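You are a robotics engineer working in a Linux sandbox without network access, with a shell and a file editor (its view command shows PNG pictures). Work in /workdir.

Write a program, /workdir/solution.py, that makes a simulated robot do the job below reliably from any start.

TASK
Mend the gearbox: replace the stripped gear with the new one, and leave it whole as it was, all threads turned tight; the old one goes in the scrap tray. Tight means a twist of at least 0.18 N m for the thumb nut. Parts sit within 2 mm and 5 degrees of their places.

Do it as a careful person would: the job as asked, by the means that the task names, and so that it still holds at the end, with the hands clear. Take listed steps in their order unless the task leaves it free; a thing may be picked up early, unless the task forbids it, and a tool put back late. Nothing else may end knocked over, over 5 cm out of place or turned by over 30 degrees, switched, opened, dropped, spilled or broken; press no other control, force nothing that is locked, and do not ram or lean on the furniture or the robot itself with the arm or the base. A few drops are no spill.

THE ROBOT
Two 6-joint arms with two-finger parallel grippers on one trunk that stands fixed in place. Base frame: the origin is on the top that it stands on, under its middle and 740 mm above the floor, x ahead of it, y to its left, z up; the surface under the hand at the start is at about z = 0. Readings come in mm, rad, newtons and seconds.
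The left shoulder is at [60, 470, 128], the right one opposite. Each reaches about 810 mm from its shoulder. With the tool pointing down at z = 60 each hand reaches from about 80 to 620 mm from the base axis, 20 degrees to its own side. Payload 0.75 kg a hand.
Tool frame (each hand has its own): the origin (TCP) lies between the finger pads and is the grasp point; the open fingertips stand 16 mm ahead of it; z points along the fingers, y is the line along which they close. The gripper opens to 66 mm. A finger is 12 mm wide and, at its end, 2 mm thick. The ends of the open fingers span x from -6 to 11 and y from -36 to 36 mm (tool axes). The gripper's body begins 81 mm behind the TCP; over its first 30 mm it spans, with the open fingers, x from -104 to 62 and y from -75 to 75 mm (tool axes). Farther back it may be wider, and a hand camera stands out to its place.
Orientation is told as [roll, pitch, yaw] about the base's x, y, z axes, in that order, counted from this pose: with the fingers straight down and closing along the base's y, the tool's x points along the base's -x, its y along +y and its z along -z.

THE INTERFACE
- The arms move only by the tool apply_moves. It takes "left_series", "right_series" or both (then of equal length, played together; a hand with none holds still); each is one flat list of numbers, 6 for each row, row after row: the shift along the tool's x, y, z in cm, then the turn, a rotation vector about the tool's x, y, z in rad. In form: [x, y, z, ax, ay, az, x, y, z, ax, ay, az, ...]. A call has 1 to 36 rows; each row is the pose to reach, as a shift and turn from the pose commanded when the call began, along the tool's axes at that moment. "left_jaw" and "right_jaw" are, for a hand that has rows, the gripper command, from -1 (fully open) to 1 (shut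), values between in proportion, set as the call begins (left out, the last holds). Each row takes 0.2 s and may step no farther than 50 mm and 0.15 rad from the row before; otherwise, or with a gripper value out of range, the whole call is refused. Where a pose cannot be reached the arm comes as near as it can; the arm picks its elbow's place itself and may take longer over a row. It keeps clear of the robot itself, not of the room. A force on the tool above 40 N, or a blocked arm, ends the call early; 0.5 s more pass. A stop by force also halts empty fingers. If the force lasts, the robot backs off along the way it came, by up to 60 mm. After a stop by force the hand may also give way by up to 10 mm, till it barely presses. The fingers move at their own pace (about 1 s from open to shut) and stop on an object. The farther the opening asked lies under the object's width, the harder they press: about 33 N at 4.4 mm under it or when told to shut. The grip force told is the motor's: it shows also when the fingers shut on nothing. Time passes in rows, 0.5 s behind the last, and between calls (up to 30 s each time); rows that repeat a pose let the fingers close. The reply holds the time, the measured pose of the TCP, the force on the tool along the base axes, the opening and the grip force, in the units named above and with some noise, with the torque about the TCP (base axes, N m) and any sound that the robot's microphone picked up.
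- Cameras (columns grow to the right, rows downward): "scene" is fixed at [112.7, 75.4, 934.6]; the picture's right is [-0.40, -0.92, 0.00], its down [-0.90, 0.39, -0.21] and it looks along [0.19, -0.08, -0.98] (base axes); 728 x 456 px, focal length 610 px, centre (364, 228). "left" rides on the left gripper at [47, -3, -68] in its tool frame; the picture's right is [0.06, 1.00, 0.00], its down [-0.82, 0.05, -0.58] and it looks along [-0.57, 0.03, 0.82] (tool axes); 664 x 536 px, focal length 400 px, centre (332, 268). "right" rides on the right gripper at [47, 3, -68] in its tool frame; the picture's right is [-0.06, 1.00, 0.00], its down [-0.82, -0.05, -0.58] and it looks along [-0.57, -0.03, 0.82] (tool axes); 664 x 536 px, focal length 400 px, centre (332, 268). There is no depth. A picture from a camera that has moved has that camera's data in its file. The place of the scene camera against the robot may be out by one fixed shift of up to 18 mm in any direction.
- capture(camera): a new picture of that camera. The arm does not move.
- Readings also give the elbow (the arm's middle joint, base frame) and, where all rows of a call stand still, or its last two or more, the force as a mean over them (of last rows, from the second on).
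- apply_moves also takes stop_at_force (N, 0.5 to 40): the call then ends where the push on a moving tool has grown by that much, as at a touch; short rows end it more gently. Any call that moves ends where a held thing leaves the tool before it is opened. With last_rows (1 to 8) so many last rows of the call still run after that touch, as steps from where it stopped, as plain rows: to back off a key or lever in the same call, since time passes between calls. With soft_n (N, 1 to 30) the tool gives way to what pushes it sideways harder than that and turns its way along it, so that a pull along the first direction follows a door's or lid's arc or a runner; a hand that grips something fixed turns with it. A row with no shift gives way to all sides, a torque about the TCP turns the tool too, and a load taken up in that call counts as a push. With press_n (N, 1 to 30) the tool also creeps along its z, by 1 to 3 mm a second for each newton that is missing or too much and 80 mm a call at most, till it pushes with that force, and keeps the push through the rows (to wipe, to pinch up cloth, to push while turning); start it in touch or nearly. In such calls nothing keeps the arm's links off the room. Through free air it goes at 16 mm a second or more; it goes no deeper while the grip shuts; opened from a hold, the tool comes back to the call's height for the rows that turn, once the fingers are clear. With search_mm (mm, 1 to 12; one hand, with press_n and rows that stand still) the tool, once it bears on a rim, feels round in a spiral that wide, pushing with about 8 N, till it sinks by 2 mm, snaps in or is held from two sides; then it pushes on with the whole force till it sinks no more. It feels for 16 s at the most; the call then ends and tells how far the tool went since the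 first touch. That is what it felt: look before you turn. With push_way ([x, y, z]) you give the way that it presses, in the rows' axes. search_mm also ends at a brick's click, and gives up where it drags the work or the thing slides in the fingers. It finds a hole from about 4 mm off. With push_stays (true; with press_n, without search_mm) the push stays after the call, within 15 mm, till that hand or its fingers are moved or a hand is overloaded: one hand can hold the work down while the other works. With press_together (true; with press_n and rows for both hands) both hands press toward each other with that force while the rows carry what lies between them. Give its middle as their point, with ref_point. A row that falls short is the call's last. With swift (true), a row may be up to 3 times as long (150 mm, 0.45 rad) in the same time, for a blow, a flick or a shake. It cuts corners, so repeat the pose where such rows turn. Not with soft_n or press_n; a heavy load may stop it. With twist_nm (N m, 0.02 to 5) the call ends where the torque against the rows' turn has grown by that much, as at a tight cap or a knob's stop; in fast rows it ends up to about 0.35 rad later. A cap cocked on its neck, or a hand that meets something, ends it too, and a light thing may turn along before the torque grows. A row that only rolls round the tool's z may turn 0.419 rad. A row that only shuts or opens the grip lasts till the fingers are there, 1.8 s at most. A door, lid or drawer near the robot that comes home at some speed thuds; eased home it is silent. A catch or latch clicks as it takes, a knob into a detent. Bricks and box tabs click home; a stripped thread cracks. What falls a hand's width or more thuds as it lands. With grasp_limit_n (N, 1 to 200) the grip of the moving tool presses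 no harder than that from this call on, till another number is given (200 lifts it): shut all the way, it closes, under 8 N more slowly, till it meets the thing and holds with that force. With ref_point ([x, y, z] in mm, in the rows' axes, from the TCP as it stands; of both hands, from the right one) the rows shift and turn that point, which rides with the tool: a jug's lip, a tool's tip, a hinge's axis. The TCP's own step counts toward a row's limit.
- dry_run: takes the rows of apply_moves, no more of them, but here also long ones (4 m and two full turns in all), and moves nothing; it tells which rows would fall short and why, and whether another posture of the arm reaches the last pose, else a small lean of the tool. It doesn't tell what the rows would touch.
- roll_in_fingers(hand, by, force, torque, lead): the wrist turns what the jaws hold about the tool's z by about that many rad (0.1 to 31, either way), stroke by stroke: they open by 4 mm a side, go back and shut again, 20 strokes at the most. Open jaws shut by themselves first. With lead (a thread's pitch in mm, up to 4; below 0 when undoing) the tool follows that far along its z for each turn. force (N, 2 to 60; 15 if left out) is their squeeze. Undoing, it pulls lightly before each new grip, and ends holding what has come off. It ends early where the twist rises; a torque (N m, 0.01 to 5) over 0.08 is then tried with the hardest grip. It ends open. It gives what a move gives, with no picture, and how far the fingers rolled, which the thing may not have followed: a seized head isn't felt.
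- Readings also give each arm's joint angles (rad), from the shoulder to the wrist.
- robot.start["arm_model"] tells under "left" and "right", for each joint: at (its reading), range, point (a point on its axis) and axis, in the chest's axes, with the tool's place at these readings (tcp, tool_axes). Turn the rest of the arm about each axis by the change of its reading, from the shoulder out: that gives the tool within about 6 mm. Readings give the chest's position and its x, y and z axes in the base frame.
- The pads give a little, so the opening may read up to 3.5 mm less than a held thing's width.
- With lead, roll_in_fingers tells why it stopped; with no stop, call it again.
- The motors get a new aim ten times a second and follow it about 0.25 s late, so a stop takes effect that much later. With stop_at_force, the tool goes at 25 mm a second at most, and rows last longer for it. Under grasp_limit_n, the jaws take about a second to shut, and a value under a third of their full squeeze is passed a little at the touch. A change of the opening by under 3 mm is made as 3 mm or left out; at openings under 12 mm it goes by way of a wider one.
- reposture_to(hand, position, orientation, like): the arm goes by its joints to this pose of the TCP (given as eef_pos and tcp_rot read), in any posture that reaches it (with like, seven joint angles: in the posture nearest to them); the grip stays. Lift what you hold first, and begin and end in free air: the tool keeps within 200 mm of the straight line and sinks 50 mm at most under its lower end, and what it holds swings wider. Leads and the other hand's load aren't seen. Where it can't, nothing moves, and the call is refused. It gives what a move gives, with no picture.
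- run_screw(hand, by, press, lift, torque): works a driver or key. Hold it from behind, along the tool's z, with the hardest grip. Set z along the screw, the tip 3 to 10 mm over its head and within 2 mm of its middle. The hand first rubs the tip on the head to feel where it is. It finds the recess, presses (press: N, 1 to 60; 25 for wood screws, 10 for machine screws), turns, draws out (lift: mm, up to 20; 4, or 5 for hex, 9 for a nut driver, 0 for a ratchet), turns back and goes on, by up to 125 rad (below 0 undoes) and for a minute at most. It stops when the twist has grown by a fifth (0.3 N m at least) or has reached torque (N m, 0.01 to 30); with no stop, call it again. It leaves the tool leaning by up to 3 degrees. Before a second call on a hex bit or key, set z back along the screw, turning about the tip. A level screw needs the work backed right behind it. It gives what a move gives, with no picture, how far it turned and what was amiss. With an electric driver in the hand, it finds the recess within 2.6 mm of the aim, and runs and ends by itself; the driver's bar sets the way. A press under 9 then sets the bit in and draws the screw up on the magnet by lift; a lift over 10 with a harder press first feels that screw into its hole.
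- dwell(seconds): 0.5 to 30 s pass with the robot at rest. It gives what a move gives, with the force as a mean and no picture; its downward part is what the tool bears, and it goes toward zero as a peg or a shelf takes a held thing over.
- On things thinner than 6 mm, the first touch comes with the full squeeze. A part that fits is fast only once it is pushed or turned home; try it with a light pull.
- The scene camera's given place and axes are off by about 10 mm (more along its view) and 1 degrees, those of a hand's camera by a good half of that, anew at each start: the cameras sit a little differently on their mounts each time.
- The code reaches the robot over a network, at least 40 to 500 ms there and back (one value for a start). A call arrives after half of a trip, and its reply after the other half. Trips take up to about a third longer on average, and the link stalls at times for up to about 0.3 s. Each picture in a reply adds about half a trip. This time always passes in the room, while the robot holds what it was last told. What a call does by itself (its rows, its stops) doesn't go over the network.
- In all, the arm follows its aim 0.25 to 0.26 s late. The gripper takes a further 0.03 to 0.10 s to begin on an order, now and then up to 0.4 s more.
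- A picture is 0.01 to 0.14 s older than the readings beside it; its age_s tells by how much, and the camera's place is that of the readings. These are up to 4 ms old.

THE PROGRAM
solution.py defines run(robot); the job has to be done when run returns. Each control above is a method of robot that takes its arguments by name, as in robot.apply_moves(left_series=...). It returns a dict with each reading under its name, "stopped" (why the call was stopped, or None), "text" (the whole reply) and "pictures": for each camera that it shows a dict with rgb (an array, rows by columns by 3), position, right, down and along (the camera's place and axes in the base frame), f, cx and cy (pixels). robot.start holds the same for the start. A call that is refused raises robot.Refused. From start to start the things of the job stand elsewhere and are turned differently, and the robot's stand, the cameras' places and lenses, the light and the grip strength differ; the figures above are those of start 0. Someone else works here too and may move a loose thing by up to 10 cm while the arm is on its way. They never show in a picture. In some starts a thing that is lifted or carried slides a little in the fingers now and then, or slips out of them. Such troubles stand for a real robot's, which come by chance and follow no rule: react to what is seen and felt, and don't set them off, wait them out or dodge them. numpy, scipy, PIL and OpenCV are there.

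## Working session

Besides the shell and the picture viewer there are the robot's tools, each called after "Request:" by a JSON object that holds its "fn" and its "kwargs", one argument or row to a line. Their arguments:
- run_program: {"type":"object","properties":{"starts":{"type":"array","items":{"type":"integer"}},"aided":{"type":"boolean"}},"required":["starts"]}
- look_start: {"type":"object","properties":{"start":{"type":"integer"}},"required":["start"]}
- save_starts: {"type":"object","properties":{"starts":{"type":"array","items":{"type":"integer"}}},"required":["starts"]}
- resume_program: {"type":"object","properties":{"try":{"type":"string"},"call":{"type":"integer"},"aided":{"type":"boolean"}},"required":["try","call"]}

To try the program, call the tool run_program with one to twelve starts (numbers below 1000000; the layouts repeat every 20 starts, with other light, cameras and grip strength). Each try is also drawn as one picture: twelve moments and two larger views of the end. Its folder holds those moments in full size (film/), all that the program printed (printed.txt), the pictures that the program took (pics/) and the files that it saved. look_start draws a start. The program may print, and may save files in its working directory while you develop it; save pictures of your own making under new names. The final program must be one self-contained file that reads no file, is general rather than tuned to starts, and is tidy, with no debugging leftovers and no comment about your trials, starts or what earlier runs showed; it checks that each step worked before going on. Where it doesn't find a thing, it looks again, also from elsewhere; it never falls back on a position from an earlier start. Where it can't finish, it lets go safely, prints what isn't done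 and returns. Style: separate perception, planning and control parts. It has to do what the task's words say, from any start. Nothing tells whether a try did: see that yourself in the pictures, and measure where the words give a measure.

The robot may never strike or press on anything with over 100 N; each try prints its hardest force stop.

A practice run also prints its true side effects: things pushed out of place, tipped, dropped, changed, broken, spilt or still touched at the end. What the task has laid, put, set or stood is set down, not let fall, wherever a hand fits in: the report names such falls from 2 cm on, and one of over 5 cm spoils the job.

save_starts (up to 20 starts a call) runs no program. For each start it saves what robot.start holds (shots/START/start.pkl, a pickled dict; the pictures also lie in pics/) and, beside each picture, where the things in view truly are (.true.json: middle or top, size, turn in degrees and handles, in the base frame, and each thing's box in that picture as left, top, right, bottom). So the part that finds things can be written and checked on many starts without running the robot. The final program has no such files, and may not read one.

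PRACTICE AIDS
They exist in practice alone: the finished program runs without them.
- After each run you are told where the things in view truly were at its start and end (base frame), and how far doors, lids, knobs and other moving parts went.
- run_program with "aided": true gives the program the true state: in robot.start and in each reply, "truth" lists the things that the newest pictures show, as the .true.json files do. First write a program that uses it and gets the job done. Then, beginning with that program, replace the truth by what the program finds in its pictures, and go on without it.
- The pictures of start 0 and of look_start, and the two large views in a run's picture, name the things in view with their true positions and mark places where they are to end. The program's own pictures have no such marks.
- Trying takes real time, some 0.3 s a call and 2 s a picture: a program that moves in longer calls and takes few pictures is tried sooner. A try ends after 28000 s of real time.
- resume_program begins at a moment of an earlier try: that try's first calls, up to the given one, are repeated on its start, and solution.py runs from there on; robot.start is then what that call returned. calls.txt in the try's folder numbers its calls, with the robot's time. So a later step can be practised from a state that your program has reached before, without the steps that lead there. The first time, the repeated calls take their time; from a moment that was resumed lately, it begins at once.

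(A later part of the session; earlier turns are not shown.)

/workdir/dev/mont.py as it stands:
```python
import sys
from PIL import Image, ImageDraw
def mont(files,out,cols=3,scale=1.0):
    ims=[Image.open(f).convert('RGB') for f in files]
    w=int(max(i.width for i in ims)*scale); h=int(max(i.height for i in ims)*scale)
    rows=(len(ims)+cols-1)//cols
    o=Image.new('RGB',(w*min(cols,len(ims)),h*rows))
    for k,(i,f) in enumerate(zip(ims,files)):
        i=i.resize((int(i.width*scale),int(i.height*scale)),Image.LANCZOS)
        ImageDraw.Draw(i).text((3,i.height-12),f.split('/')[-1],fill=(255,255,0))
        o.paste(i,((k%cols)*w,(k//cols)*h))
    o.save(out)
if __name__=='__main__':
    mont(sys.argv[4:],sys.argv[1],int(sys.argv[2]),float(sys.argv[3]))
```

```bash
cd /workdir && cat src/50_control.py; cat dev/b.sh
```

```text
# =====================================================================
# Control
# =====================================================================

class Setback(Exception):
    """A step did not work."""


class OutOfReach(Setback):
    """A move fell short."""


def numbers(values):
    return [round(float(v), 5) for v in np.ravel(values)]


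class Slack:
    """Where soft joints come to rest: off their command by sag, and short of it by friction.

    What the sag model leaves over, and the friction, are learnt from each free move.
    """
    SAG = np.array([0, 42, 32, 35, 0, 0]) * 1e-6        # rad for each mm of lever
    FRICTION = np.array([5, 13, 8, 2, 3, 7]) * 1e-3

    def __init__(self):
        self.offset, self.friction = np.zeros(6), self.FRICTION.copy()
        self.doubt = np.array([spread(0.4 * f, 0.3 * f) for f in self.FRICTION])

    def middle(self, rates):
        return self.offset - self.SAG * rates[2]

    def learn(self, lag, way, travel):
        """Take in each joint's lag behind its middle after it was driven this way (0: not driven)."""
        for j, friction in enumerate(self.FRICTION):
            self.doubt[j] += spread(0.2 * friction, 0.12 * friction) * min(0.02 + travel / 150, 1.0)
            sense = np.array([1.0, -way[j]])
            surprise = lag[j] + way[j] * self.friction[j]
            if way[j] and abs(surprise) < friction + 0.006:
                gain = self.doubt[j] @ sense / (sense @ self.doubt[j] @ sense + 0.001 ** 2)
                self.offset[j] += gain[0] * surprise
                self.friction[j] = np.clip(self.friction[j] + gain[1] * surprise, 0.3 * friction, 2.5 * friction)
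                self.doubt[j] -= np.outer(gain, sense @ self.doubt[j])


class Arm:
    """One arm, steered by where its tool truly is, with commands that allow for the joints' slack."""
    WEIGHTS = np.array([1, 1, 0.6, 45, 45, 60])         # what a miss in each direction counts, in mm
    LEVERS = np.array([420, 420, 380, 200, 200, 60])    # how far each joint moves the tool, roughly
    FULL_OPENING = 66.0

    def __init__(self, robot, side, calibration):
        self.robot, self.side, self.calibration = robot, side, calibration
        self.chain, self.slack = calibration.chains[side], Slack()
        self.joints = self.chain.at.copy()
        self.load = None        # the opening to be read while something is held
        self._read(robot.start)
        self._lose_step()

    @property
    def tool(self):
        return self.calibration.tool(self.side, self.joints)

    @property
    def opening(self):
        return self.reply[self.side + "_gripper_width"]

    @property
    def twist(self):
        """The torque that resists a forward roll of the tool."""
        return -float(self.tool[:3, 2] @ self.reply[self.side + "_ft_torque"])

    @property
    def roll_angle(self):
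        return self.joints[5] * self.chain.roll_way

    def holds(self, width):
        return abs(self.opening - width) < 4

    def _read(self, reply):
        before, self.reply = self.joints, reply
        seed = np.array(reply[self.side + "_joint angles"])[self.chain.used]
        self.joints = self.chain.solve(read_pose(reply, self.side), seed)
        self.calibration.arm_moved(self.side, np.abs(self.joints - before) @ self.LEVERS)

    def _command_for(self, goal, way):
        return goal + way * self.slack.friction - self.slack.middle(self.chain.forward(goal)[1])

    def _aim_for(self, goal, way=0):
        return self.chain.forward(self._command_for(goal, way))[0]

    def _lose_step(self):
        """The aim is no longer known exactly; go on from a guess."""
        self.aim, self.in_step = self.chain.forward(self.joints)[0], False

    def _order(self, control, **arguments):
        try:
            self._read(control(**arguments))
        except self.robot.Refused as refusal:
            raise Setback(f"the {self.side} arm refused a move ({refusal})") from refusal

    def regain_step(self):
        """In free air, give the aim anew in absolute terms."""
        aim, like = self._aim_for(self.joints), np.zeros(7)
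        like[self.chain.used] = self.joints
        values = numbers(pose_numbers(aim))
        self._order(self.robot.reposture_to, hand=self.side, position=values[:3], orientation=values[3:],
                    like=numbers(like))
        self.aim, self.in_step = aim, True

    def _send(self, rows, opening=None, **options):
        """Play rows (mm and rad) from the present aim; tell whether they all ran."""
        order = {self.side + "_series": numbers(np.array(rows) / (10, 10, 10, 1, 1, 1)), **options}
        if opening is not None:
            order[self.side + "_jaw"] = float(np.clip(1 - 2 * opening / self.FULL_OPENING, -1, 1))
        self._order(self.robot.apply_moves, **order)
        self.aim = self.aim @ change(rows[-1])
        stopped, short = self.reply["stopped"], "out of reach" in self.reply["text"]
        if stopped or short:
            self._lose_step()
        if self.load and not self.holds(self.load):
            raise Setback("the part slipped out of the fingers")
        if stopped and "twist_nm" not in options:
            raise Setback(f"the {self.side} arm was stopped: {stopped}")
        if short:
            raise OutOfReach(f"the {self.side} arm fell short of its goal")
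        return not stopped

    def _play(self, aims, **options):
        path = []
        for before, aim in zip([self.aim] + aims, aims):
            step = change_between(before, aim)
            count = int(max(np.linalg.norm(step[:3]) / 48, np.linalg.norm(step[3:]) / 0.145)) + 1
            path += [before @ change(step * k / count) for k in range(1, count + 1)]
        return all(self._send([change_between(self.aim, aim) for aim in path[first:first + 36]], **options)
                   for first in range(0, len(path), 36))

    def _line(self, goal, pace):
        """Readings along a straight line to the goal's readings, easing in and out."""
        start, end = self.chain.forward(self.joints)[0], self.chain.forward(goal)[0]
        length = np.linalg.norm(end[:3, 3] - start[:3, 3])
        swing = max(np.abs(goal - self.joints).max(), np.linalg.norm(change_between(start, end)[3:]))
        count = int(np.ceil(1.4 * max(length / pace, swing / 0.125) + 1e-6))
        path = []
        for time in np.arange(1, count + 1) / count:
            share = 0.2 * time + 0.8 * time * time * (3 - 2 * time)
            seed = self.joints + share * (goal - self.joints)
            place = start[:3, 3] + share * (end[:3, 3] - start[:3, 3])
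            path.append(self.chain.solve(pose(place, self.chain.forward(seed)[0][:3, :3]), seed))
        return path

    def _follow(self, path, free=True, rest=1, **options):
        """Drive the joints along a path of readings. In free air, learn from where they end."""
        start, anchor, way, aims = self.joints, self.joints.copy(), np.zeros(6), []
        for joints in path:
            driven = np.abs(joints - anchor) * self.LEVERS > 0.25
            way[driven], anchor[driven] = np.sign(joints - anchor)[driven], joints[driven]
            aims.append(self._aim_for(np.where(way, joints, anchor), way))
        if self._play(aims + aims[-1:] * rest, **options) and free and self.in_step:
            lag = self.joints - np.where(way, path[-1], anchor) - way * self.slack.friction
            pushed = np.where(way, way, -np.sign(lag) * (np.abs(lag) > self.slack.friction))
            self.slack.learn(lag, pushed, np.abs(self.joints - start) @ self.LEVERS)

    def move(self, target, pace=35.0, **options):
        """Take the tool along a straight line to a true pose, at most pace mm in a row."""
        self._follow(self._line(self.calibration.joints(self.side, self.chain.eased(target)), pace), **options)

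    def nudge(self, target, **options):
        """Make a small correction, with the wrist alone where that does about as well."""
        rates = self.chain.forward(self.joints)[1] * self.WEIGHTS[:, None]
        wanted = rates @ (self.calibration.joints(self.side, target, self.joints) - self.joints)
        choices = []
        for large in product((False, True), repeat=3):
            used, step = np.array([*large, True, True, True]), np.zeros(6)
            step[used] = np.linalg.lstsq(rates[:, used], wanted, rcond=None)[0]
            choices.append((np.sum((rates @ step - wanted) ** 2) + 0.3 * sum(large), step))
        step = min(choices, key=lambda choice: choice[0])[1]
        self._follow([self.joints + step] * 2, **options)

    def miss(self, target):
        """By how much the tool is off a true pose, turns counted as mm."""
        step = adjoint(pose(axes=target[:3, :3])) @ change_between(target, self.tool)
        return np.linalg.norm(step * self.WEIGHTS)

    def settle(self, target, within=0.7):
        """In free air, close in on a true pose, asking less the longer it takes; tell the miss that is left."""
        target = self.chain.eased(target)
        for attempt in range(12):
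            if self.miss(target) < within * max(1, attempt / 3.5):
                break
            self.nudge(target)
        return self.miss(target)

    def relax(self, **options):
        """Stop pushing: aim for where the tool is."""
        self._play([self._aim_for(self.joints)], **options)

    def wait(self, rows=5, **options):
        self._send([np.zeros(6)] * rows, **options)

    def grasp(self, width):
        here = self.tool
        self.relax()
        self.settle(here, 2.0)
        self.wait(4, opening=0)
        if not self.holds(width):
            raise Setback(f"the fingers closed to {self.opening:.1f} mm, not to {width:.1f} mm")
        self.load = self.opening

    def release(self, opening):
        self.load = None
        if self.in_step:
            self.relax()
        self.wait(3, opening=opening)
        if not self.in_step:
            self.regain_step()

    def roll(self, angle, advance=0.0, pace=0.4, **options):
        """Turn the hand about its own axis and advance it along that axis; tell whether it turned all the way."""
        count = int(np.ceil(abs(angle) / pace))
        rows = [np.r_[0, 0, advance, 0, 0, angle] * k / count for k in range(1, count + 1)]
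        return self._send([np.r_[row[:5], wrapped(row[5])] for row in rows], **options)

    def look(self):
        picture = Picture(self.robot.capture(camera=self.side)["pictures"][self.side], self.side, self.joints)
        picture.camera = self.calibration.camera(self.side, self.joints)
        picture.cover_fingers(self.calibration.mount(self.side), self.opening)
        return picture
#!/bin/sh
# dev/b.sh [folder call [last step]] : traced build
if [ -n "$1" ] && [ "$1" != - ]; then R="('$1',$2)"; else R=None; fi
echo "RESUME=$R; LAST_STEP=${3:-99}" > /tmp/opts.py
python3 /workdir/dev/build.py /tmp/opts.py /workdir/dev/trace.py
```

```bash
cd /workdir
P=runs/041_start323/pics; python3 dev/mont.py /tmp/m.png 3 0.8 $P/281_left.png $P/291_left.png $P/293_left.png $P/303_left.png $P/305_left.png $P/363_left.png; cat src/40_bench.py
```

```text
# =====================================================================
# Perception: what is known of the bench
# =====================================================================

class Bench:
    """Where the gearbox and the parts are, kept up to date from the hand cameras' pictures."""
    MIDDLE = flat_pose(320, 0, 0, -np.pi / 2)
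    XS, YS = np.arange(70, 560, 3.0), np.arange(-480, 480, 3.0)

    def __init__(self, start):
        chains = {side: Chain(start["arm_model"][side], np.array(start["chest position"])) for side in SIDES}
        mounts = {side: inverse(read_pose(start, side)) @ Picture(start["pictures"][side]).camera for side in SIDES}
        self.calibration = Calibration(chains, mounts)
        self.calibration.put_gearbox(self.MIDDLE)
        self.nuts = [Part(side + " nut", NUT, "brass", flat_pose(x, 0, 93), True) for side, x in zip(SIDES, STUDS)]
        self.bar = Part("bar", BAR, "grey", flat_pose(0, 0, POST_TOP), True)
        self.red = Part("red gear", HUB_GEAR, "red", flat_pose(PINS[2], 0, 63), True)
        self.blue = Part("blue gear", PINION_GEAR, "blue", flat_pose(PINS[1], 0, 55), True)
        self.old = Part("stripped gear", WORN_GEAR, "brass", flat_pose(PINS[0], 0, 47), True)
        self.new = Part("new gear", PINION_GEAR, "white", self.old.seat, place=self.MIDDLE, lost=True)
        self.tray = Part("scrap tray", TRAY, "red", place=self.MIDDLE, lost=True)
        self.parts = [*self.nuts, self.bar, self.red, self.blue, self.old, self.new, self.tray]
        self.levels = np.full((len(self.XS), len(self.YS)), np.nan)

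    @property
    def gearbox(self):
        return self.calibration.gearbox()

    def pose_of(self, part):
        return self.gearbox @ part.seat if part.seated else part.place

    def aim_picture(self, picture):
        """Give a picture the camera's pose as it is now believed to be."""
        picture.camera = self.calibration.camera(picture.side, picture.joints)
        return picture

    def tool_in(self, picture):
        return self.calibration.tool(picture.side, picture.joints)

    def see_fingers(self, picture, opening):
        """Learn how the camera sits on the hand from the fingers' outline."""
        def predict(state):
            return inverse(self.calibration.mount(picture.side, state))
        expected, doubt = self.calibration.expect(predict)
        fit = fit_shapes(picture, finger_shapes(opening), expected, doubt)
        if fit.share > 0.8:
            self.calibration.learn(predict, doubt, fit)
        return fit.share > 0.8

    def gearbox_shapes(self, picture, without=None):
        """The gearbox's outline as it now is, with all that may hide some of it, in its own frame."""
        shapes, back = list(HOUSING), inverse(self.gearbox)
        for part in (part for part in self.parts if part is not without):
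            if part.seated:
                shapes.append(Placed(part.kind.shapes, part.seat, shown=part.kind is BAR))
                if part.kind is NUT:
                    shapes.append(Rod(part.seat[0, 3], 0, 13.5, part.seat[2, 3], part.seat[2, 3] + 21, shown=()))
            elif part.grip is not None:
                shapes.append(Placed(part.kind.shapes, back @ self.tool_in(picture) @ part.grip, shown=False))
            elif part.place is not None and not part.lost and self.over_gearbox(part.place, 20):
                shapes.append(Placed(part.kind.shapes, back @ part.place, shown=False))
        return shapes

    def gearbox_colours(self):
        colours = list(HOUSING_COLOURS)
        for part in self.parts:
            if part.seated:
                name, height, points = part.face
                colours.append((name, height + part.seat[2, 3], points + part.seat[:2, 3]))
        return colours

    def gearbox_in_view(self, picture):
        """Whether enough of the gearbox's outline is in a picture to tell where it is."""
        points, _ = visible_edges(picture, self.gearbox_shapes(picture), inverse(picture.camera) @ self.gearbox)
        return len(points) > 55

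    def see_gearbox(self, picture, reach=130, swing=0.8):
        """Fit the gearbox where it is expected, else search for it; learn from the fit."""
        calibration, shapes = self.calibration, self.gearbox_shapes(picture)

        def predict(state):
            return inverse(calibration.camera(picture.side, picture.joints, state)) @ calibration.gearbox(state)

        def sound(fit, count=40):
            return fit.share > 0.7 and fit.count > count and fit.cost < 30

        expected, belief = calibration.expect(predict)
        doubt, fit = belief, None
        if belief[0, 0] + belief[1, 1] < 9 ** 2:
            fit = fit_shapes(picture, shapes, expected, doubt)
        if fit is None or not sound(fit, 20):
            doubt = spread(5, 5, *np.minimum(np.sqrt(np.diag(belief)[2:5]), (8, 0.04, 0.04)), 0.05)
            guesses = search_colours(picture, self.gearbox_colours(), self.gearbox, reach,
                                     np.arange(-swing, swing, 0.07), cell=4.0, count=2)
            starts = [inverse(picture.camera) @ guess for guess, score in guesses if score > 0.3]
            fit = max((fit_shapes(picture, shapes, start, doubt) for start in starts + [expected]),
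                      key=lambda fit: sound(fit) * fit.merit * min(fit.count, 150))
            if not sound(fit):
                return False
            gone = change_between(expected, fit.seen)
            if gone @ np.linalg.solve(belief + fit.doubt, gone) > 25:
                calibration.gearbox_moved(3 + np.linalg.norm(gone[:2]) + 100 * abs(gone[5]))
        calibration.learn(predict, doubt, fit)
        self.aim_picture(picture)
        return True

    def screens(self, picture, part, where):
        """The shapes that may hide a part, in its own frame."""
        return [Placed(self.gearbox_shapes(picture, part), inverse(where) @ self.gearbox, shown=False)]

    def solids(self, without):
        """All that a hand has to keep off, in the base frame."""
        return [Placed(HOUSING, self.gearbox)] + [
            Placed(part.kind.walls or part.kind.shapes, self.pose_of(part))
            for part in self.parts if part is not without and part.grip is None and not part.lost]

    def fit_part(self, picture, part, expected, sigmas):
        """The part's pose in the base frame, if the picture shows it near the expected one."""
        others = self.screens(picture, part, expected)
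        fit = fit_thing(picture, part.kind, inverse(picture.camera) @ expected, spread(*sigmas), others)
        where = picture.camera @ fit.seen
        name, height, points = part.face
        points = lifted(points, height + 0.5 if where[2, 2] > 0.8 else part.kind.waist)
        points = points[~others[0].hides(carry(inverse(expected), picture.camera[:3, 3]), points)]
        match = picture.colour_at(name + " or glare", carry(where, points), np.nan)
        coloured = np.isfinite(match).sum() > 2 and np.nanmean(match) > 0.35
        return where if coloured and fit.share > part.kind.share and fit.count > 25 and fit.cost < 30 else None

    def see_lying(self, picture, part, sigma):
        """Measure a loose part anew, about sigma from where it was last seen."""
        lean = min(0.01 + sigma / 100, part.kind.lean) + min(0.3 * np.sin(tilt_of(part.place)), 0.08)
        where = self.fit_part(picture, part, part.place, (sigma, sigma, sigma, lean, lean, sigma / 100))
        if where is not None:
            part.place = where
        return where is not None

    def see_held(self, picture, part):
        """Measure how a part sits in the fingers; it may have slid or swung between them."""
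        tool, pinch = self.tool_in(picture), pose((FINGERTIP - 4) * Z)
        for wide, slid, swung in ((1, 0, 0), (4, 0, 0), (3, 5, 0), (3, 3, 0.2), (3, 3, -0.2)):
            expected = tool @ pinch @ pose(slid * Z, turn(swung * Y)) @ inverse(pinch) @ part.grip
            where = self.fit_part(picture, part, expected, wide * np.array([1.2, 1.2, 1.0, 0.015, 0.025, 0.015]))
            if where is not None:
                part.grip = inverse(tool) @ where
                return True
        return False

    def find_lying(self, pictures, part, reach):
        """Search pictures for a part that lies on the board or the table, within reach of its last place."""
        turns = (0.0,) if part.kind.teeth else np.arange(-np.pi / 2, np.pi / 2, 0.06)
        near = flat_pose(*part.place[:2, 3], BOARD_TOP, yaw_of(part.place))
        cell, lean = min(3.0, part.kind.size[1] / 6), part.kind.lean
        twins = [other.place[:2, 3] for other in self.parts if other is not part and other.colour == part.colour
                 and other.place is not None and not other.lost]
        found = [(score - np.linalg.norm(guess[:3, 3] - picture.camera[:3, 3]) / 2000, guess, picture)
                 for picture in map(self.aim_picture, pictures)
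                 for guess, score in search_colours(picture, part.colours("green or wood"), near, reach, turns, cell)
                 if score > 0.55 and guess[0, 3] < self.XS[-1] and not self.over_gearbox(guess)
                 and all(np.linalg.norm(twin - guess[:2, 3]) > 25 for twin in twins)]
        for _, guess, picture in sorted(found, key=lambda entry: -entry[0]):
            where = self.fit_part(picture, part, guess, (4, 4, 5, lean, lean, 0.05))
            if where is not None:
                part.place, part.lost = where, False
                return True
        return False

    def guess_poses(self, pictures, part, middle, reach):
        """Rough poses near a point, any way up and on top of anything, at which the pictures may show a part."""
        random, count, kind = np.random.default_rng(int(abs(middle).sum())), 24000, part.kind
        offsets = random.normal(0, reach, (20 * count, 2)) * np.sqrt(random.random((20 * count, 1)))
        places = np.c_[middle[:2] + offsets, random.uniform(2, STUD_TOP + 10, 20 * count)]
        beside = np.abs(carry(inverse(self.gearbox), places))[:, :2] > np.add((123, 62), kind.size[0] / 2)
        places[beside.any(1), 2] *= 0.4
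        matches = np.array([picture.colour_at(part.colour, places + (4, 4, 0), np.nan) for picture in pictures])
        weights = (np.nansum(matches, 0) / (np.isfinite(matches).sum(0) + 0.3)) ** 3 + 1e-9
        for twin in self.parts:
            if twin is not part and twin.colour == part.colour and twin.grip is None and not twin.lost:
                weights *= np.linalg.norm(places - twin.kind.middle_of(self.pose_of(twin)), axis=1) > 15
        places = places[random.choice(len(places), count, p=weights / weights.sum())]
        sways = (1, 1, 0) if kind.teeth else (0.9, 0.3, 0)
        leans = random.normal(size=(count, 3)) * sways * random.random((count, 1))
        yaws = yaw_of(part.place) + random.normal(0, 0.8, (count, 1)) * random.random((count, 1))
        axes = (Rotation.from_rotvec(yaws * Z) * Rotation.from_rotvec(leans)).as_matrix()
        return search_poses(pictures, part, places, axes, random)

    def weigh_pose(self, pictures, part, where, lean):
        """Fit a part to several pictures in turn; give the fit's merit and the pose."""
        kind, doubt, merit = part.kind, spread(4, 4, 4, lean, lean, 0.05), -5.0 * len(pictures) * (lean > 0.1)
        for count, picture in enumerate(pictures * 2):
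            others, seen = self.screens(picture, part, where), inverse(picture.camera) @ where
            if count < len(pictures):
                fit = refine(picture, kind.shapes + others, seen, doubt, seen, (8, 5.5, 4, 2.5, 1.5)[2 * bool(count):])
            else:
                fit = fit_thing(picture, kind, seen, doubt, others)
                merit += fit.count * (fit.share - 0.55) - fit.cost
                merit += 400 * plain_underside(picture, fit.seen, others) if kind in GEARS else 0
            where, doubt = picture.camera @ fit.seen, fit.doubt + spread(0.8, 0.8, 0.8, lean / 10, lean / 10, 0.02)
        return merit, where

    def see_astray(self, pictures, part, guess):
        """Measure a part near a rough pose, trying each way that it may lie."""
        kind = part.kind
        ways = [(guess[:3, :3], 0.2), (levelled(guess)[:3, :3], 0.01)]
        if kind in GEARS:
            ways += [(guess[:3, :3] @ turn(0.25 * way), 0.2) for way in (X, Y, -X, -Y)]
        if kind.teeth:
            ways += [(axes @ turn(np.pi * X), lean) for axes, lean in ways]
        if kind is NUT:
            ways += [(turn(k * np.pi / 6 * Z) @ turn(np.pi / 2 * X), 0.2) for k in range(12)]
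        if kind is BAR:
            ways += [(guess[:3, :3] @ turn(roll * X), 0.2) for roll in (-0.8, -0.4, 0.4, 0.8, 1.4)]
        starts = [(pose(kind.middle_of(guess), axes) @ pose(-kind.waist * Z), lean) for axes, lean in ways]
        where = max((self.weigh_pose(pictures, part, *start) for start in starts), key=lambda result: result[0])[1]
        if kind is BAR and where[2, 2] < 0:
            where = where @ pose(kind.size[2] * Z, turn(np.pi * X))
        if kind.teeth:
            where = where @ flat_pose(0, 0, 0, np.arctan2(where[2, 1], where[2, 0]))
        fits = [self.fit_part(picture, part, where, (1.5, 1.5, 1.5, 0.03, 0.03, 0.02)) for picture in pictures]
        if sum(fit is not None for fit in fits) < 2:
            return False
        part.place, part.lost = where, False
        part.astray |= tilt_of(where) > 0.15 or where[2, 3] > 2 * BOARD_TOP
        return True

    def see_seated(self, picture, part):
        """Whether the part is in its place in the gearbox; a nut may stand anywhere along its thread."""
        seat, play = self.gearbox @ part.seat, THREAD_LENGTH / 2 * (part.kind is NUT)
        where = self.fit_part(picture, part, shifted(seat, play * Z), (1, 1, 3, 0.02, 0.02, 0.01))
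        return where is not None and self.off_seat(part, shifted(where, -play * Z)) < 2.5 + play

    def over_gearbox(self, where, margin=0.0):
        return bool(np.all(np.abs(carry(inverse(self.gearbox), where[:3, 3])[:2]) < np.array([113, 52]) + margin))

    def housing_gaps(self):
        """How far each cell of the ground map is from the housing."""
        grid = level_grid(self.XS, self.YS, 2 * BOARD_TOP)
        return Placed(HOUSING, self.gearbox).gaps(grid.reshape(-1, 3)).reshape(self.levels.shape)

    def in_tray(self, part):
        if part.place is None or part.lost or self.tray.lost:
            return False
        return np.abs(carry(inverse(self.tray.place), part.place[:3, 3])[:2]).max() < 25

    def off_seat(self, part, where):
        """How far the farthest point of a part's underside is from where it belongs."""
        seat = self.gearbox @ part.seat
        rim = lifted(square(1, 1) * part.kind.size[:2], 0)
        if part.kind.teeth:
            where, rim = turned_like(where, seat), rim / np.sqrt(2)
        return np.linalg.norm(carry(where, rim) - carry(seat, rim), axis=1).max()

    def block(self, spot):
        """Note that the ground about a spot is not bare after all."""
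        self.levels[np.linalg.norm(level_grid(self.XS, self.YS, spot[2, 3]) - spot[:3, 3], axis=-1) < 30] = np.nan

    def map_ground(self, pictures):
        """Find where the board, or the table beside it, is bare."""
        def seen_as(name, z):
            grid = level_grid(self.XS, self.YS, z)
            views = [picture.colour_at(name, grid, 0) * (np.linalg.norm(grid - picture.camera[:3, 3], axis=-1) < 600)
                     for picture in map(self.aim_picture, pictures)]
            return cv2.morphologyEx((np.max(views, axis=0) > 0.6).astype(np.uint8), cv2.MORPH_CLOSE, np.ones((2, 2)))
        green, wood = seen_as("green", BOARD_TOP), seen_as("wood", 0.0)
        solid = cv2.findNonZero(cv2.morphologyEx(green, cv2.MORPH_OPEN, np.ones((7, 7))))
        if solid is not None:
            board = cv2.fillConvexPoly(np.zeros_like(green), cv2.boxPoints(cv2.minAreaRect(solid)).astype(np.int32), 1)
            self.levels[(wood > 0) & (cv2.dilate(board, np.ones((5, 5))) == 0)] = 0.0
            self.levels[(green > 0) & (board > 0)] = BOARD_TOP
```

View /tmp/m.png

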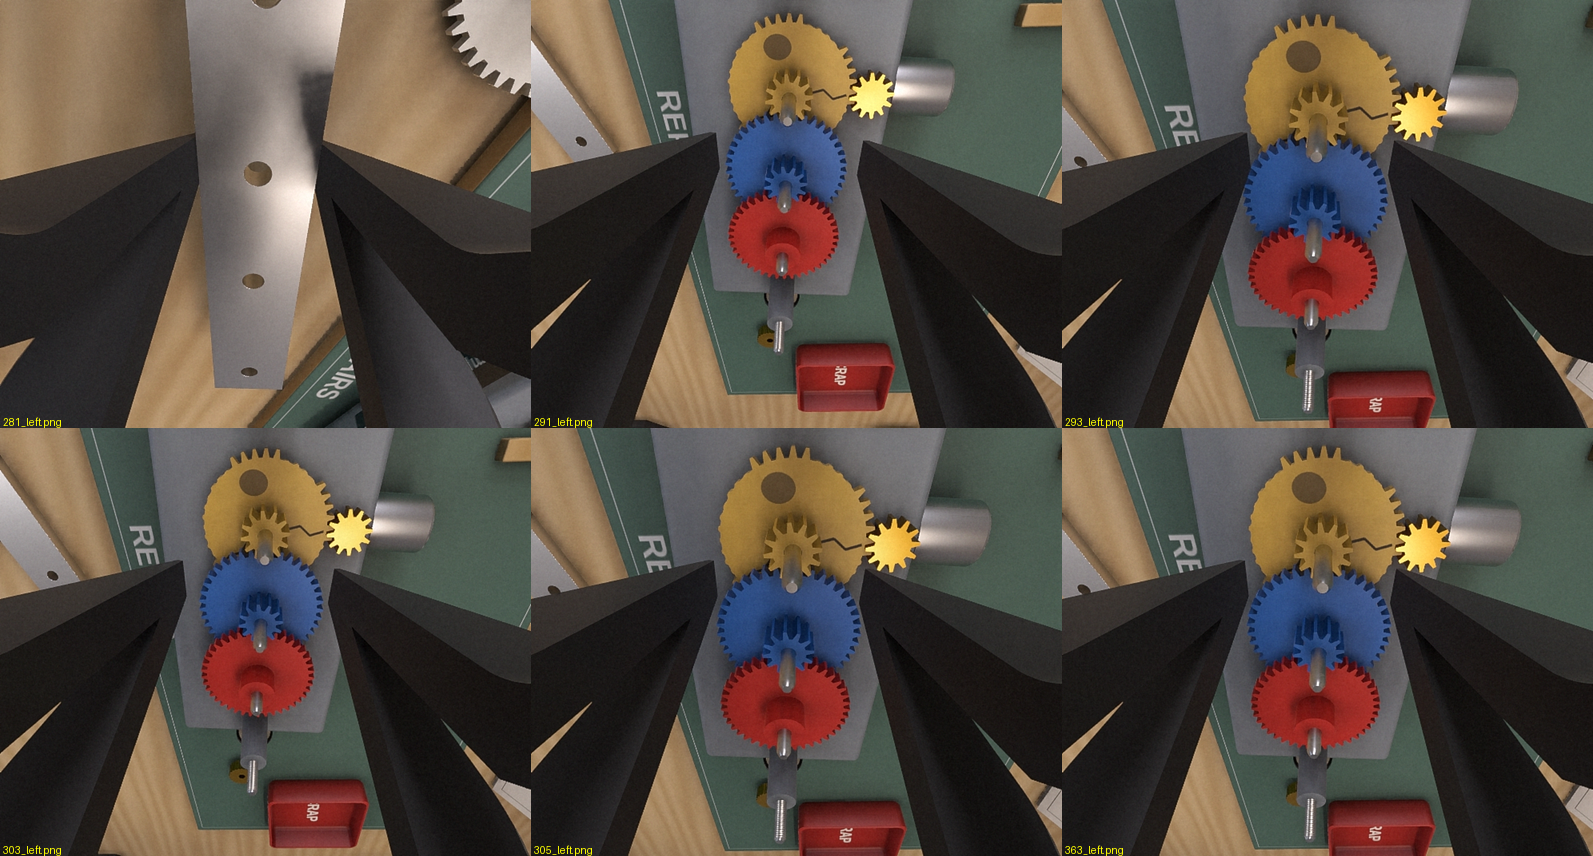

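```bash
cd /workdir && dev/b.sh - 0 6 && cat dev/trace.py && sed -n 1,200p src/25_things.py
```

```text
# ---------------------------------------------------------------- dev tracing (writes trace.txt; stdout stays short)
import traceback
_T=open('trace.txt','w'); _R=[None]
def say(*a):
    _T.write('#%d t%.0f '%(_R[0].n,_R[0].last.get('t',0))+' '.join(str(x) for x in a)+'\n'); _T.flush()
def _short(x):
    if isinstance(x,Part): return x.name
    if isinstance(x,np.ndarray) and x.shape==(4,4): return str(x[:3,3].round(1))
    if isinstance(x,np.ndarray) and x.shape==(3,): return str(x.round(1))
    if isinstance(x,(float,np.floating)): return '%.2f'%x
    if isinstance(x,(str,bool,int,np.bool_)) or x is None: return str(x)
    return ''
def _wrap(cls,name,before=False,after=True):
    f=getattr(cls,name)
    def g(s,*a,**k):
        if before: say('>',name,*map(_short,a))
        try: r=f(s,*a,**k)
        except Setback as e:
            if not getattr(e,'said',0): say('!!',name,e); e.said=1
            raise
        if after: say(' ',name,*map(_short,a),'=',*(map(_short,r) if isinstance(r,tuple) else [_short(r)]),*_LAST); _LAST.clear()
        return r
    setattr(cls,name,g)
_LAST=[]
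def _fitwrap(name):
    f=globals()[name]
    def g(p,shapes,expected,doubt,*a):
        n=len(_LAST); fit=f(p,shapes,expected,doubt,*a); d=change_between(expected,fit.seen); del _LAST[n:]
        _LAST.append('[%.2f n%d c%.0f d(%.1f %.1f %.1f|%.1f %.1f)]'%(fit.share,fit.count,fit.cost,*d[:3],*np.degrees(d[3:5]))); return fit
    globals()[name]=g
_fitwrap('fit_shapes'); _fitwrap('fit_thing')
for _n in ('see_gearbox','fit_part','find_lying','see_fingers','see_astray'): _wrap(Bench,_n)
for _n in ('pick_up','lay_aside','lay_in_tray','fit_on','unscrew','screw_down','find','find_gearbox','recover','let_go','hand_over','tip_down','examine','inspect'): _wrap(Job if _n in ('recover','inspect') else Hands,_n,True,False)
for _n in ('regrip','tighten'): _wrap(Hands,_n)
for _n in ('choose_grasp','choose_spot','choose_rescue'): _wrap(Planner,_n)
_roll=Arm.roll
def _roll2(a,angle,*r,**k):
    b=a.roll_angle; ok=_roll(a,angle,*r,**k)
    if abs(angle)<.1: _T.write(' %.2f/%.2f'%(a.roll_angle,a.twist))
    elif k: say('  roll %.2f -> %.2f'%(b,a.roll_angle),ok,'twist %.2f'%a.twist)
    return ok
Arm.roll=_roll2
_look=Arm.look
def _look2(a):
    p=_look(a); job=_JOB[0]; n=a.robot.n
    dump('p_%03d.pkl'%n,dict(middle=p.middle,f=p.focal,camera=p.camera,tool=a.tool,opening=a.opening,box=job.bench.gearbox,side=a.side,joints=a.joints,truth=a.robot.truth,png=_PN[0],cal=a.calibration,parts=[(q.name,q.seated,q.place,q.grip,q.lost) for q in job.bench.parts]))
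    cv2.imwrite('i_%03d.jpg'%n,p.rgb[...,::-1],[cv2.IMWRITE_JPEG_QUALITY,97])
    return p
Arm.look=_look2; _PN=[0]; _JOB=[None]
_settle=Arm.settle
def _settle2(a,t,*r,**k):
    n=a.robot.n; m=_settle(a,t,*r,**k); say('  settle',a.robot.n-n,'%.2f'%m,'stretch %.0f'%a.chain.stretch(t)); return m
Arm.settle=_settle2
_persist=Job.persist
def _persist2(job,step,*a,**k):
    at=[i for i,(n,s,g) in enumerate(job.steps()) if s==step and g==a]
    if not at: return _persist(job,step,*a,**k)
    job.at=at[0]; job.arm.wait(1)
    dump('ck_%d.pkl'%_R[0].n,job); say('== STEP',job.at,step.__name__,*map(_short,a),'CK')
    return _persist(job,step,*a,**k)
Job.persist=_persist2
_wp=Bench.weigh_pose
def _wp2(b,*a):
    n=len(_LAST); r=_wp(b,*a); del _LAST[n:]; return r
Bench.weigh_pose=_wp2
def _report(job):
    for side in SIDES:
        try: job.look_at(side,job.bench.gearbox[:3,3],330)
        except Exception as e: print('report',e)
    job.rest()
def run(robot):
    t0=time.time()
    if RESUME:
        robot=_R[0]=Spy(robot,RESUME[1]); job=_JOB[0]=undump('/workdir/runs/%s/ck_%d.pkl'%RESUME,robot); first=job.at
    else:
        robot=_R[0]=Spy(robot); job=_JOB[0]=Job(robot); first=0
    try:
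        for name,step,a in list(job.steps())[first:LAST_STEP+1]:
            if not job.persist(step,*a): print('Not done:',name); break
        else:
            if LAST_STEP<99: job.at=LAST_STEP+1; job.arm.wait(1); dump('ck_%d.pkl'%robot.n,job); say('== END CK')
        if not job.persist(job.withdraw,tries=3): job.persist(job.abandon,tries=2)
    except Exception: print(traceback.format_exc()[-700:])
    print('real %.0f s'%(time.time()-t0))
_rise=Hands.rise
def _rise2(h,*a):
    z=h.arm.tool[2,3]; _rise(h,*a); d=h.clear_of_bench(h.arm.tool)[2,3]-h.arm.tool[2,3]
    if d>6.01: say('RISE short %.1f from %.0f'%(d,z))
Hands.rise=_rise2


# =====================================================================
# Perception: the things of the job
# =====================================================================
# The gearbox's frame lies on the table under the middle of its bar, x along the bar
# toward the winch drum. A loose part's frame is at the middle of its underside.

BOARD_TOP, HOUSING_TOP, POST_TOP, PIN_TOP, STUD_TOP = 10.0, 46.0, 85.0, 95.6, 105.0
PINS, BOSS_TOPS, STUDS = (-39.0, 0.0, 39.0), (46.4, 54.4, 62.4), (-94.0, 94.0)
THREAD_PITCH, THREAD_LENGTH = 1.0, 6.0
TRAY_FLOOR, TRAY_RIM = 4.0, 26.0


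def dots(xs, ys):
    return np.array(list(product(xs, ys)), float)


def rings(*radii):
    return np.vstack([circle((0, 0, 0), radius, radius / 3)[0][:, :2] for radius in radii])


def square(half, count):
    points = dots(*[np.linspace(-half, half, count + 1)] * 2)
    return points[np.abs(points).max(1) == half]


def lifted(points, z):
    return np.c_[points, np.full(len(points), z)]


@dataclass(eq=False)
class Kind:
    """What things of one sort have in common."""
    shapes: list                # the outline as seen from afar
    face: tuple                 # a height, and points there that have the thing's colour
    around: np.ndarray          # points beside it that do not
    size: tuple = (0, 0, 0)     # half length, half width, height
    detail: list = None         # the outline as seen from close by
    teeth: int = 0              # of a round thing
    tip_height: float = 0.0     # of the fingertips over its underside, in a grasp
    width: float = 0.0          # the opening that the gripper reads on it, from above
    rim_width: float = 0.0      # and on its broadest part
    share: float = 0.6          # how much of its outline must lie on edges for a fit to count
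    lean: float = 0.03          # how far it may well lean where it lies
    waist: float = 4.0          # the height of the middle of its broadest part
    walls: list = None          # of a hollow thing

    def middle_of(self, where):
        return carry(where, self.waist * Z)

    @cached_property
    def wire(self):
        """Some sixty points on its edges all round, and their directions."""
        points, ways = joined(shape.edges(1000 * way) for shape in self.shapes for way in (Z, -Z))
        kept = np.unique(points.round(1), axis=0, return_index=True)[1]
        kept = np.sort(kept)[np.linspace(0, len(kept) - 1, 64).astype(int)]
        return points[kept], ways[kept]


def gear_kind(width, share):
    body = [Rod(0, 0, 31.7, 0, 6, shown=()), Rod(0, 0, 10.8, 6, 20, shown=()),
            Lines(*(circle((0, 0, z), 3.15, 0.8) for z in (0, 20)))]
    plain = Faces(*(Lines(circle((0, 0, z), 30.3, 1.5)) for z in (0, 6)), 3)
    toothed = Faces(*(Lines(teeth((0, 0, z), 40, 28.15, 31.4, 2.9, 1.25)) for z in (0, 6)), 3)
    return Kind(body + [plain], (6, rings(19, 25)), rings(40), (31.5, 31.5, 20), body + [toothed],
                teeth=40, tip_height=8.0, width=width, rim_width=59.0, share=share, lean=0.12, waist=3.0)


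GEARS = PINION_GEAR, HUB_GEAR, WORN_GEAR = gear_kind(15.9, 0.65), gear_kind(17.8, 0.65), gear_kind(15.9, 0.45)
COLLAR = [Rod(0, 0, 6.3, 0, 4, shown=("top", "foot", "sides")), Lines(*(circle((0, 0, z), 3.2, 0.7) for z in (0, 14)))]
KNURL = [Rod(0, 0, 12.0, 4, 14, shown=()), Lines(*(teeth((0, 0, z), 24, 11.8, 12.5, 2.2, 0.8) for z in (4, 14)))]
NUT = Kind(COLLAR + [Rod(0, 0, 12.25, 4, 14, shown=("top", "foot", "sides"))],
           (14, rings(6, 9)), rings(20), (12.5, 12.5, 14), COLLAR + KNURL,
           teeth=24, tip_height=3.5, width=23.7, rim_width=23.7, share=0.7, lean=0.004, waist=9.0)
BAR = Kind([Block((-108, -15, 0), (108, 15, 8)),
            Lines(*(circle((x, 0, z), 3.35, 1.5) for x in PINS + STUDS for z in (0, 8)))],
           (8, dots(range(-102, 103, 17), (-9, 9))),
           np.vstack([dots(range(-90, 91, 30), (-25, 25)), dots((-118, 118), (-8, -3, 3, 8))]), (108, 15, 8),
           tip_height=1.5, width=29.6, share=0.8)
TRAY = Kind([Block((-50, -50, 0), (50, 50, TRAY_RIM), radius=1.0)], (TRAY_RIM, square(41, 4)), square(64, 6),
            (50, 50, TRAY_RIM), share=0.75,
            walls=[Placed([Block((45, -50, 0), (50, 50, TRAY_RIM))], flat_pose(0, 0, 0, k * np.pi / 2))
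                   for k in range(4)])

# The box itself, its motor and winch drum, the posts with their studs, the bosses with their pins.
HOUSING = [
    Block((-113.2, -52.1, BOARD_TOP), (113.2, 52.1, HOUSING_TOP), radius=4.8),
    Block((-55, 25, BOARD_TOP), (-23, 86, 56), shown=False),
    Block((110, -18, BOARD_TOP), (134, 18, 44), shown=False),
    *(Rod(x, 0, 8.3, HOUSING_TOP, POST_TOP, shown=("sides",)) for x in STUDS),
    *(Rod(x, 0, 3.3, POST_TOP, STUD_TOP - 1, shown=()) for x in STUDS),
    *(Rod(x, 0, 5.75, HOUSING_TOP, top) for x, top in zip(PINS, BOSS_TOPS)),
    *(Rod(x, 0, 3.3, HOUSING_TOP, PIN_TOP - 2, shown=()) for x in PINS),
    Lines(*(circle((x, 0, STUD_TOP), 2.1, 1.0) for x in STUDS), *(circle((x, 0, PIN_TOP), 1.6, 1.0) for x in PINS)),
]
HOUSING_COLOURS = [
    ("grey", HOUSING_TOP, dots((-105, -90, -75, 75, 90, 105), (-44, -32, 32, 44))),
    ("not grey", HOUSING_TOP, np.vstack([dots((-100, -75, 0, 25, 50, 75, 100), (-68, 68)),
                                         dots((-130, 130), (-45, -35, 35, 45))])),
]

# Straight stretches of a finger's outline in the tool frame, y counted from its inner face.
FINGER_EDGES = np.array([[[13.63, 14.43, -12.65], [8.84, 3.79, 11.55]],
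                         [[6.40, 0.05, 16.00], [0.00, 0.00, 16.00]],
                         [[-4.34, 0.68, 9.35], [-19.80, 4.96, -32.60]]])
FINGER_COVER = np.array([[8.5, -0.3, 17], [-2, -0.3, 17], [-25, 6.0, -45], [-5, 90, -45], [21, 90, -28], [17, 22, -28]])


def on_both_fingers(points, opening):
    return [(points + (0, opening / 2, 0)) * (1, side, 1) for side in (-1, 1)]


def finger_shapes(opening):
    return [Lines(*(segment(a, b, 1.2) for finger in on_both_fingers(FINGER_EDGES, opening) for a, b in finger))]


@lru_cache
def hand_points(width, opening):
    """Points that fill the room which a hand needs round a thing, and the margin that each should keep."""
    fingers = [(x, side * y, FINGERTIP - back) for back in np.arange(0, 96, 4.0) for side in (-1, 1)
               for x in np.linspace(-2 - 0.37 * back, 8 + 0.2 * back, 3 + int(back / 12))
               for y in np.linspace(width / 2, opening / 2 + 2 + 0.43 * back, 3 + int(back / 15))]
    body = [lifted(dots(np.linspace(-104, 62, 15), np.linspace(-75, 75, 14)), -81)]
    body += [lifted(square(1, 10) * (83, 75) - (21, 0), z) for z in range(-96, -200, -15)]
    body += [lifted(dots(range(30, 67, 9), range(-24, 25, 12)), z) for z in (-60, -72)]
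    points = np.vstack([fingers] + body)
    return points, np.where(np.arange(len(points)) < len(fingers), 3.0, 12.0)


@dataclass(eq=False)
class Part:
    """A thing of the job. It is seated in the gearbox, lies at a place, or is held with a grip."""
    name: str
    kind: Kind
    colour: str
    seat: np.ndarray = None     # where it belongs, in the gearbox's frame
    seated: bool = False
    place: np.ndarray = None    # where it was last seen lying, in the base frame
    grip: np.ndarray = None     # how it is held, in the tool frame
    lost: bool = False          # place only tells where to begin the search
    astray: bool = False        # it has fallen, or lies in a way that it was not laid

    @property
    def face(self):
        return (self.colour, *self.kind.face)

    def colours(self, ground):
        """Its pattern of colours when it lies on this ground."""
        return [self.face, (ground, self.kind.face[0], self.kind.around)]
```

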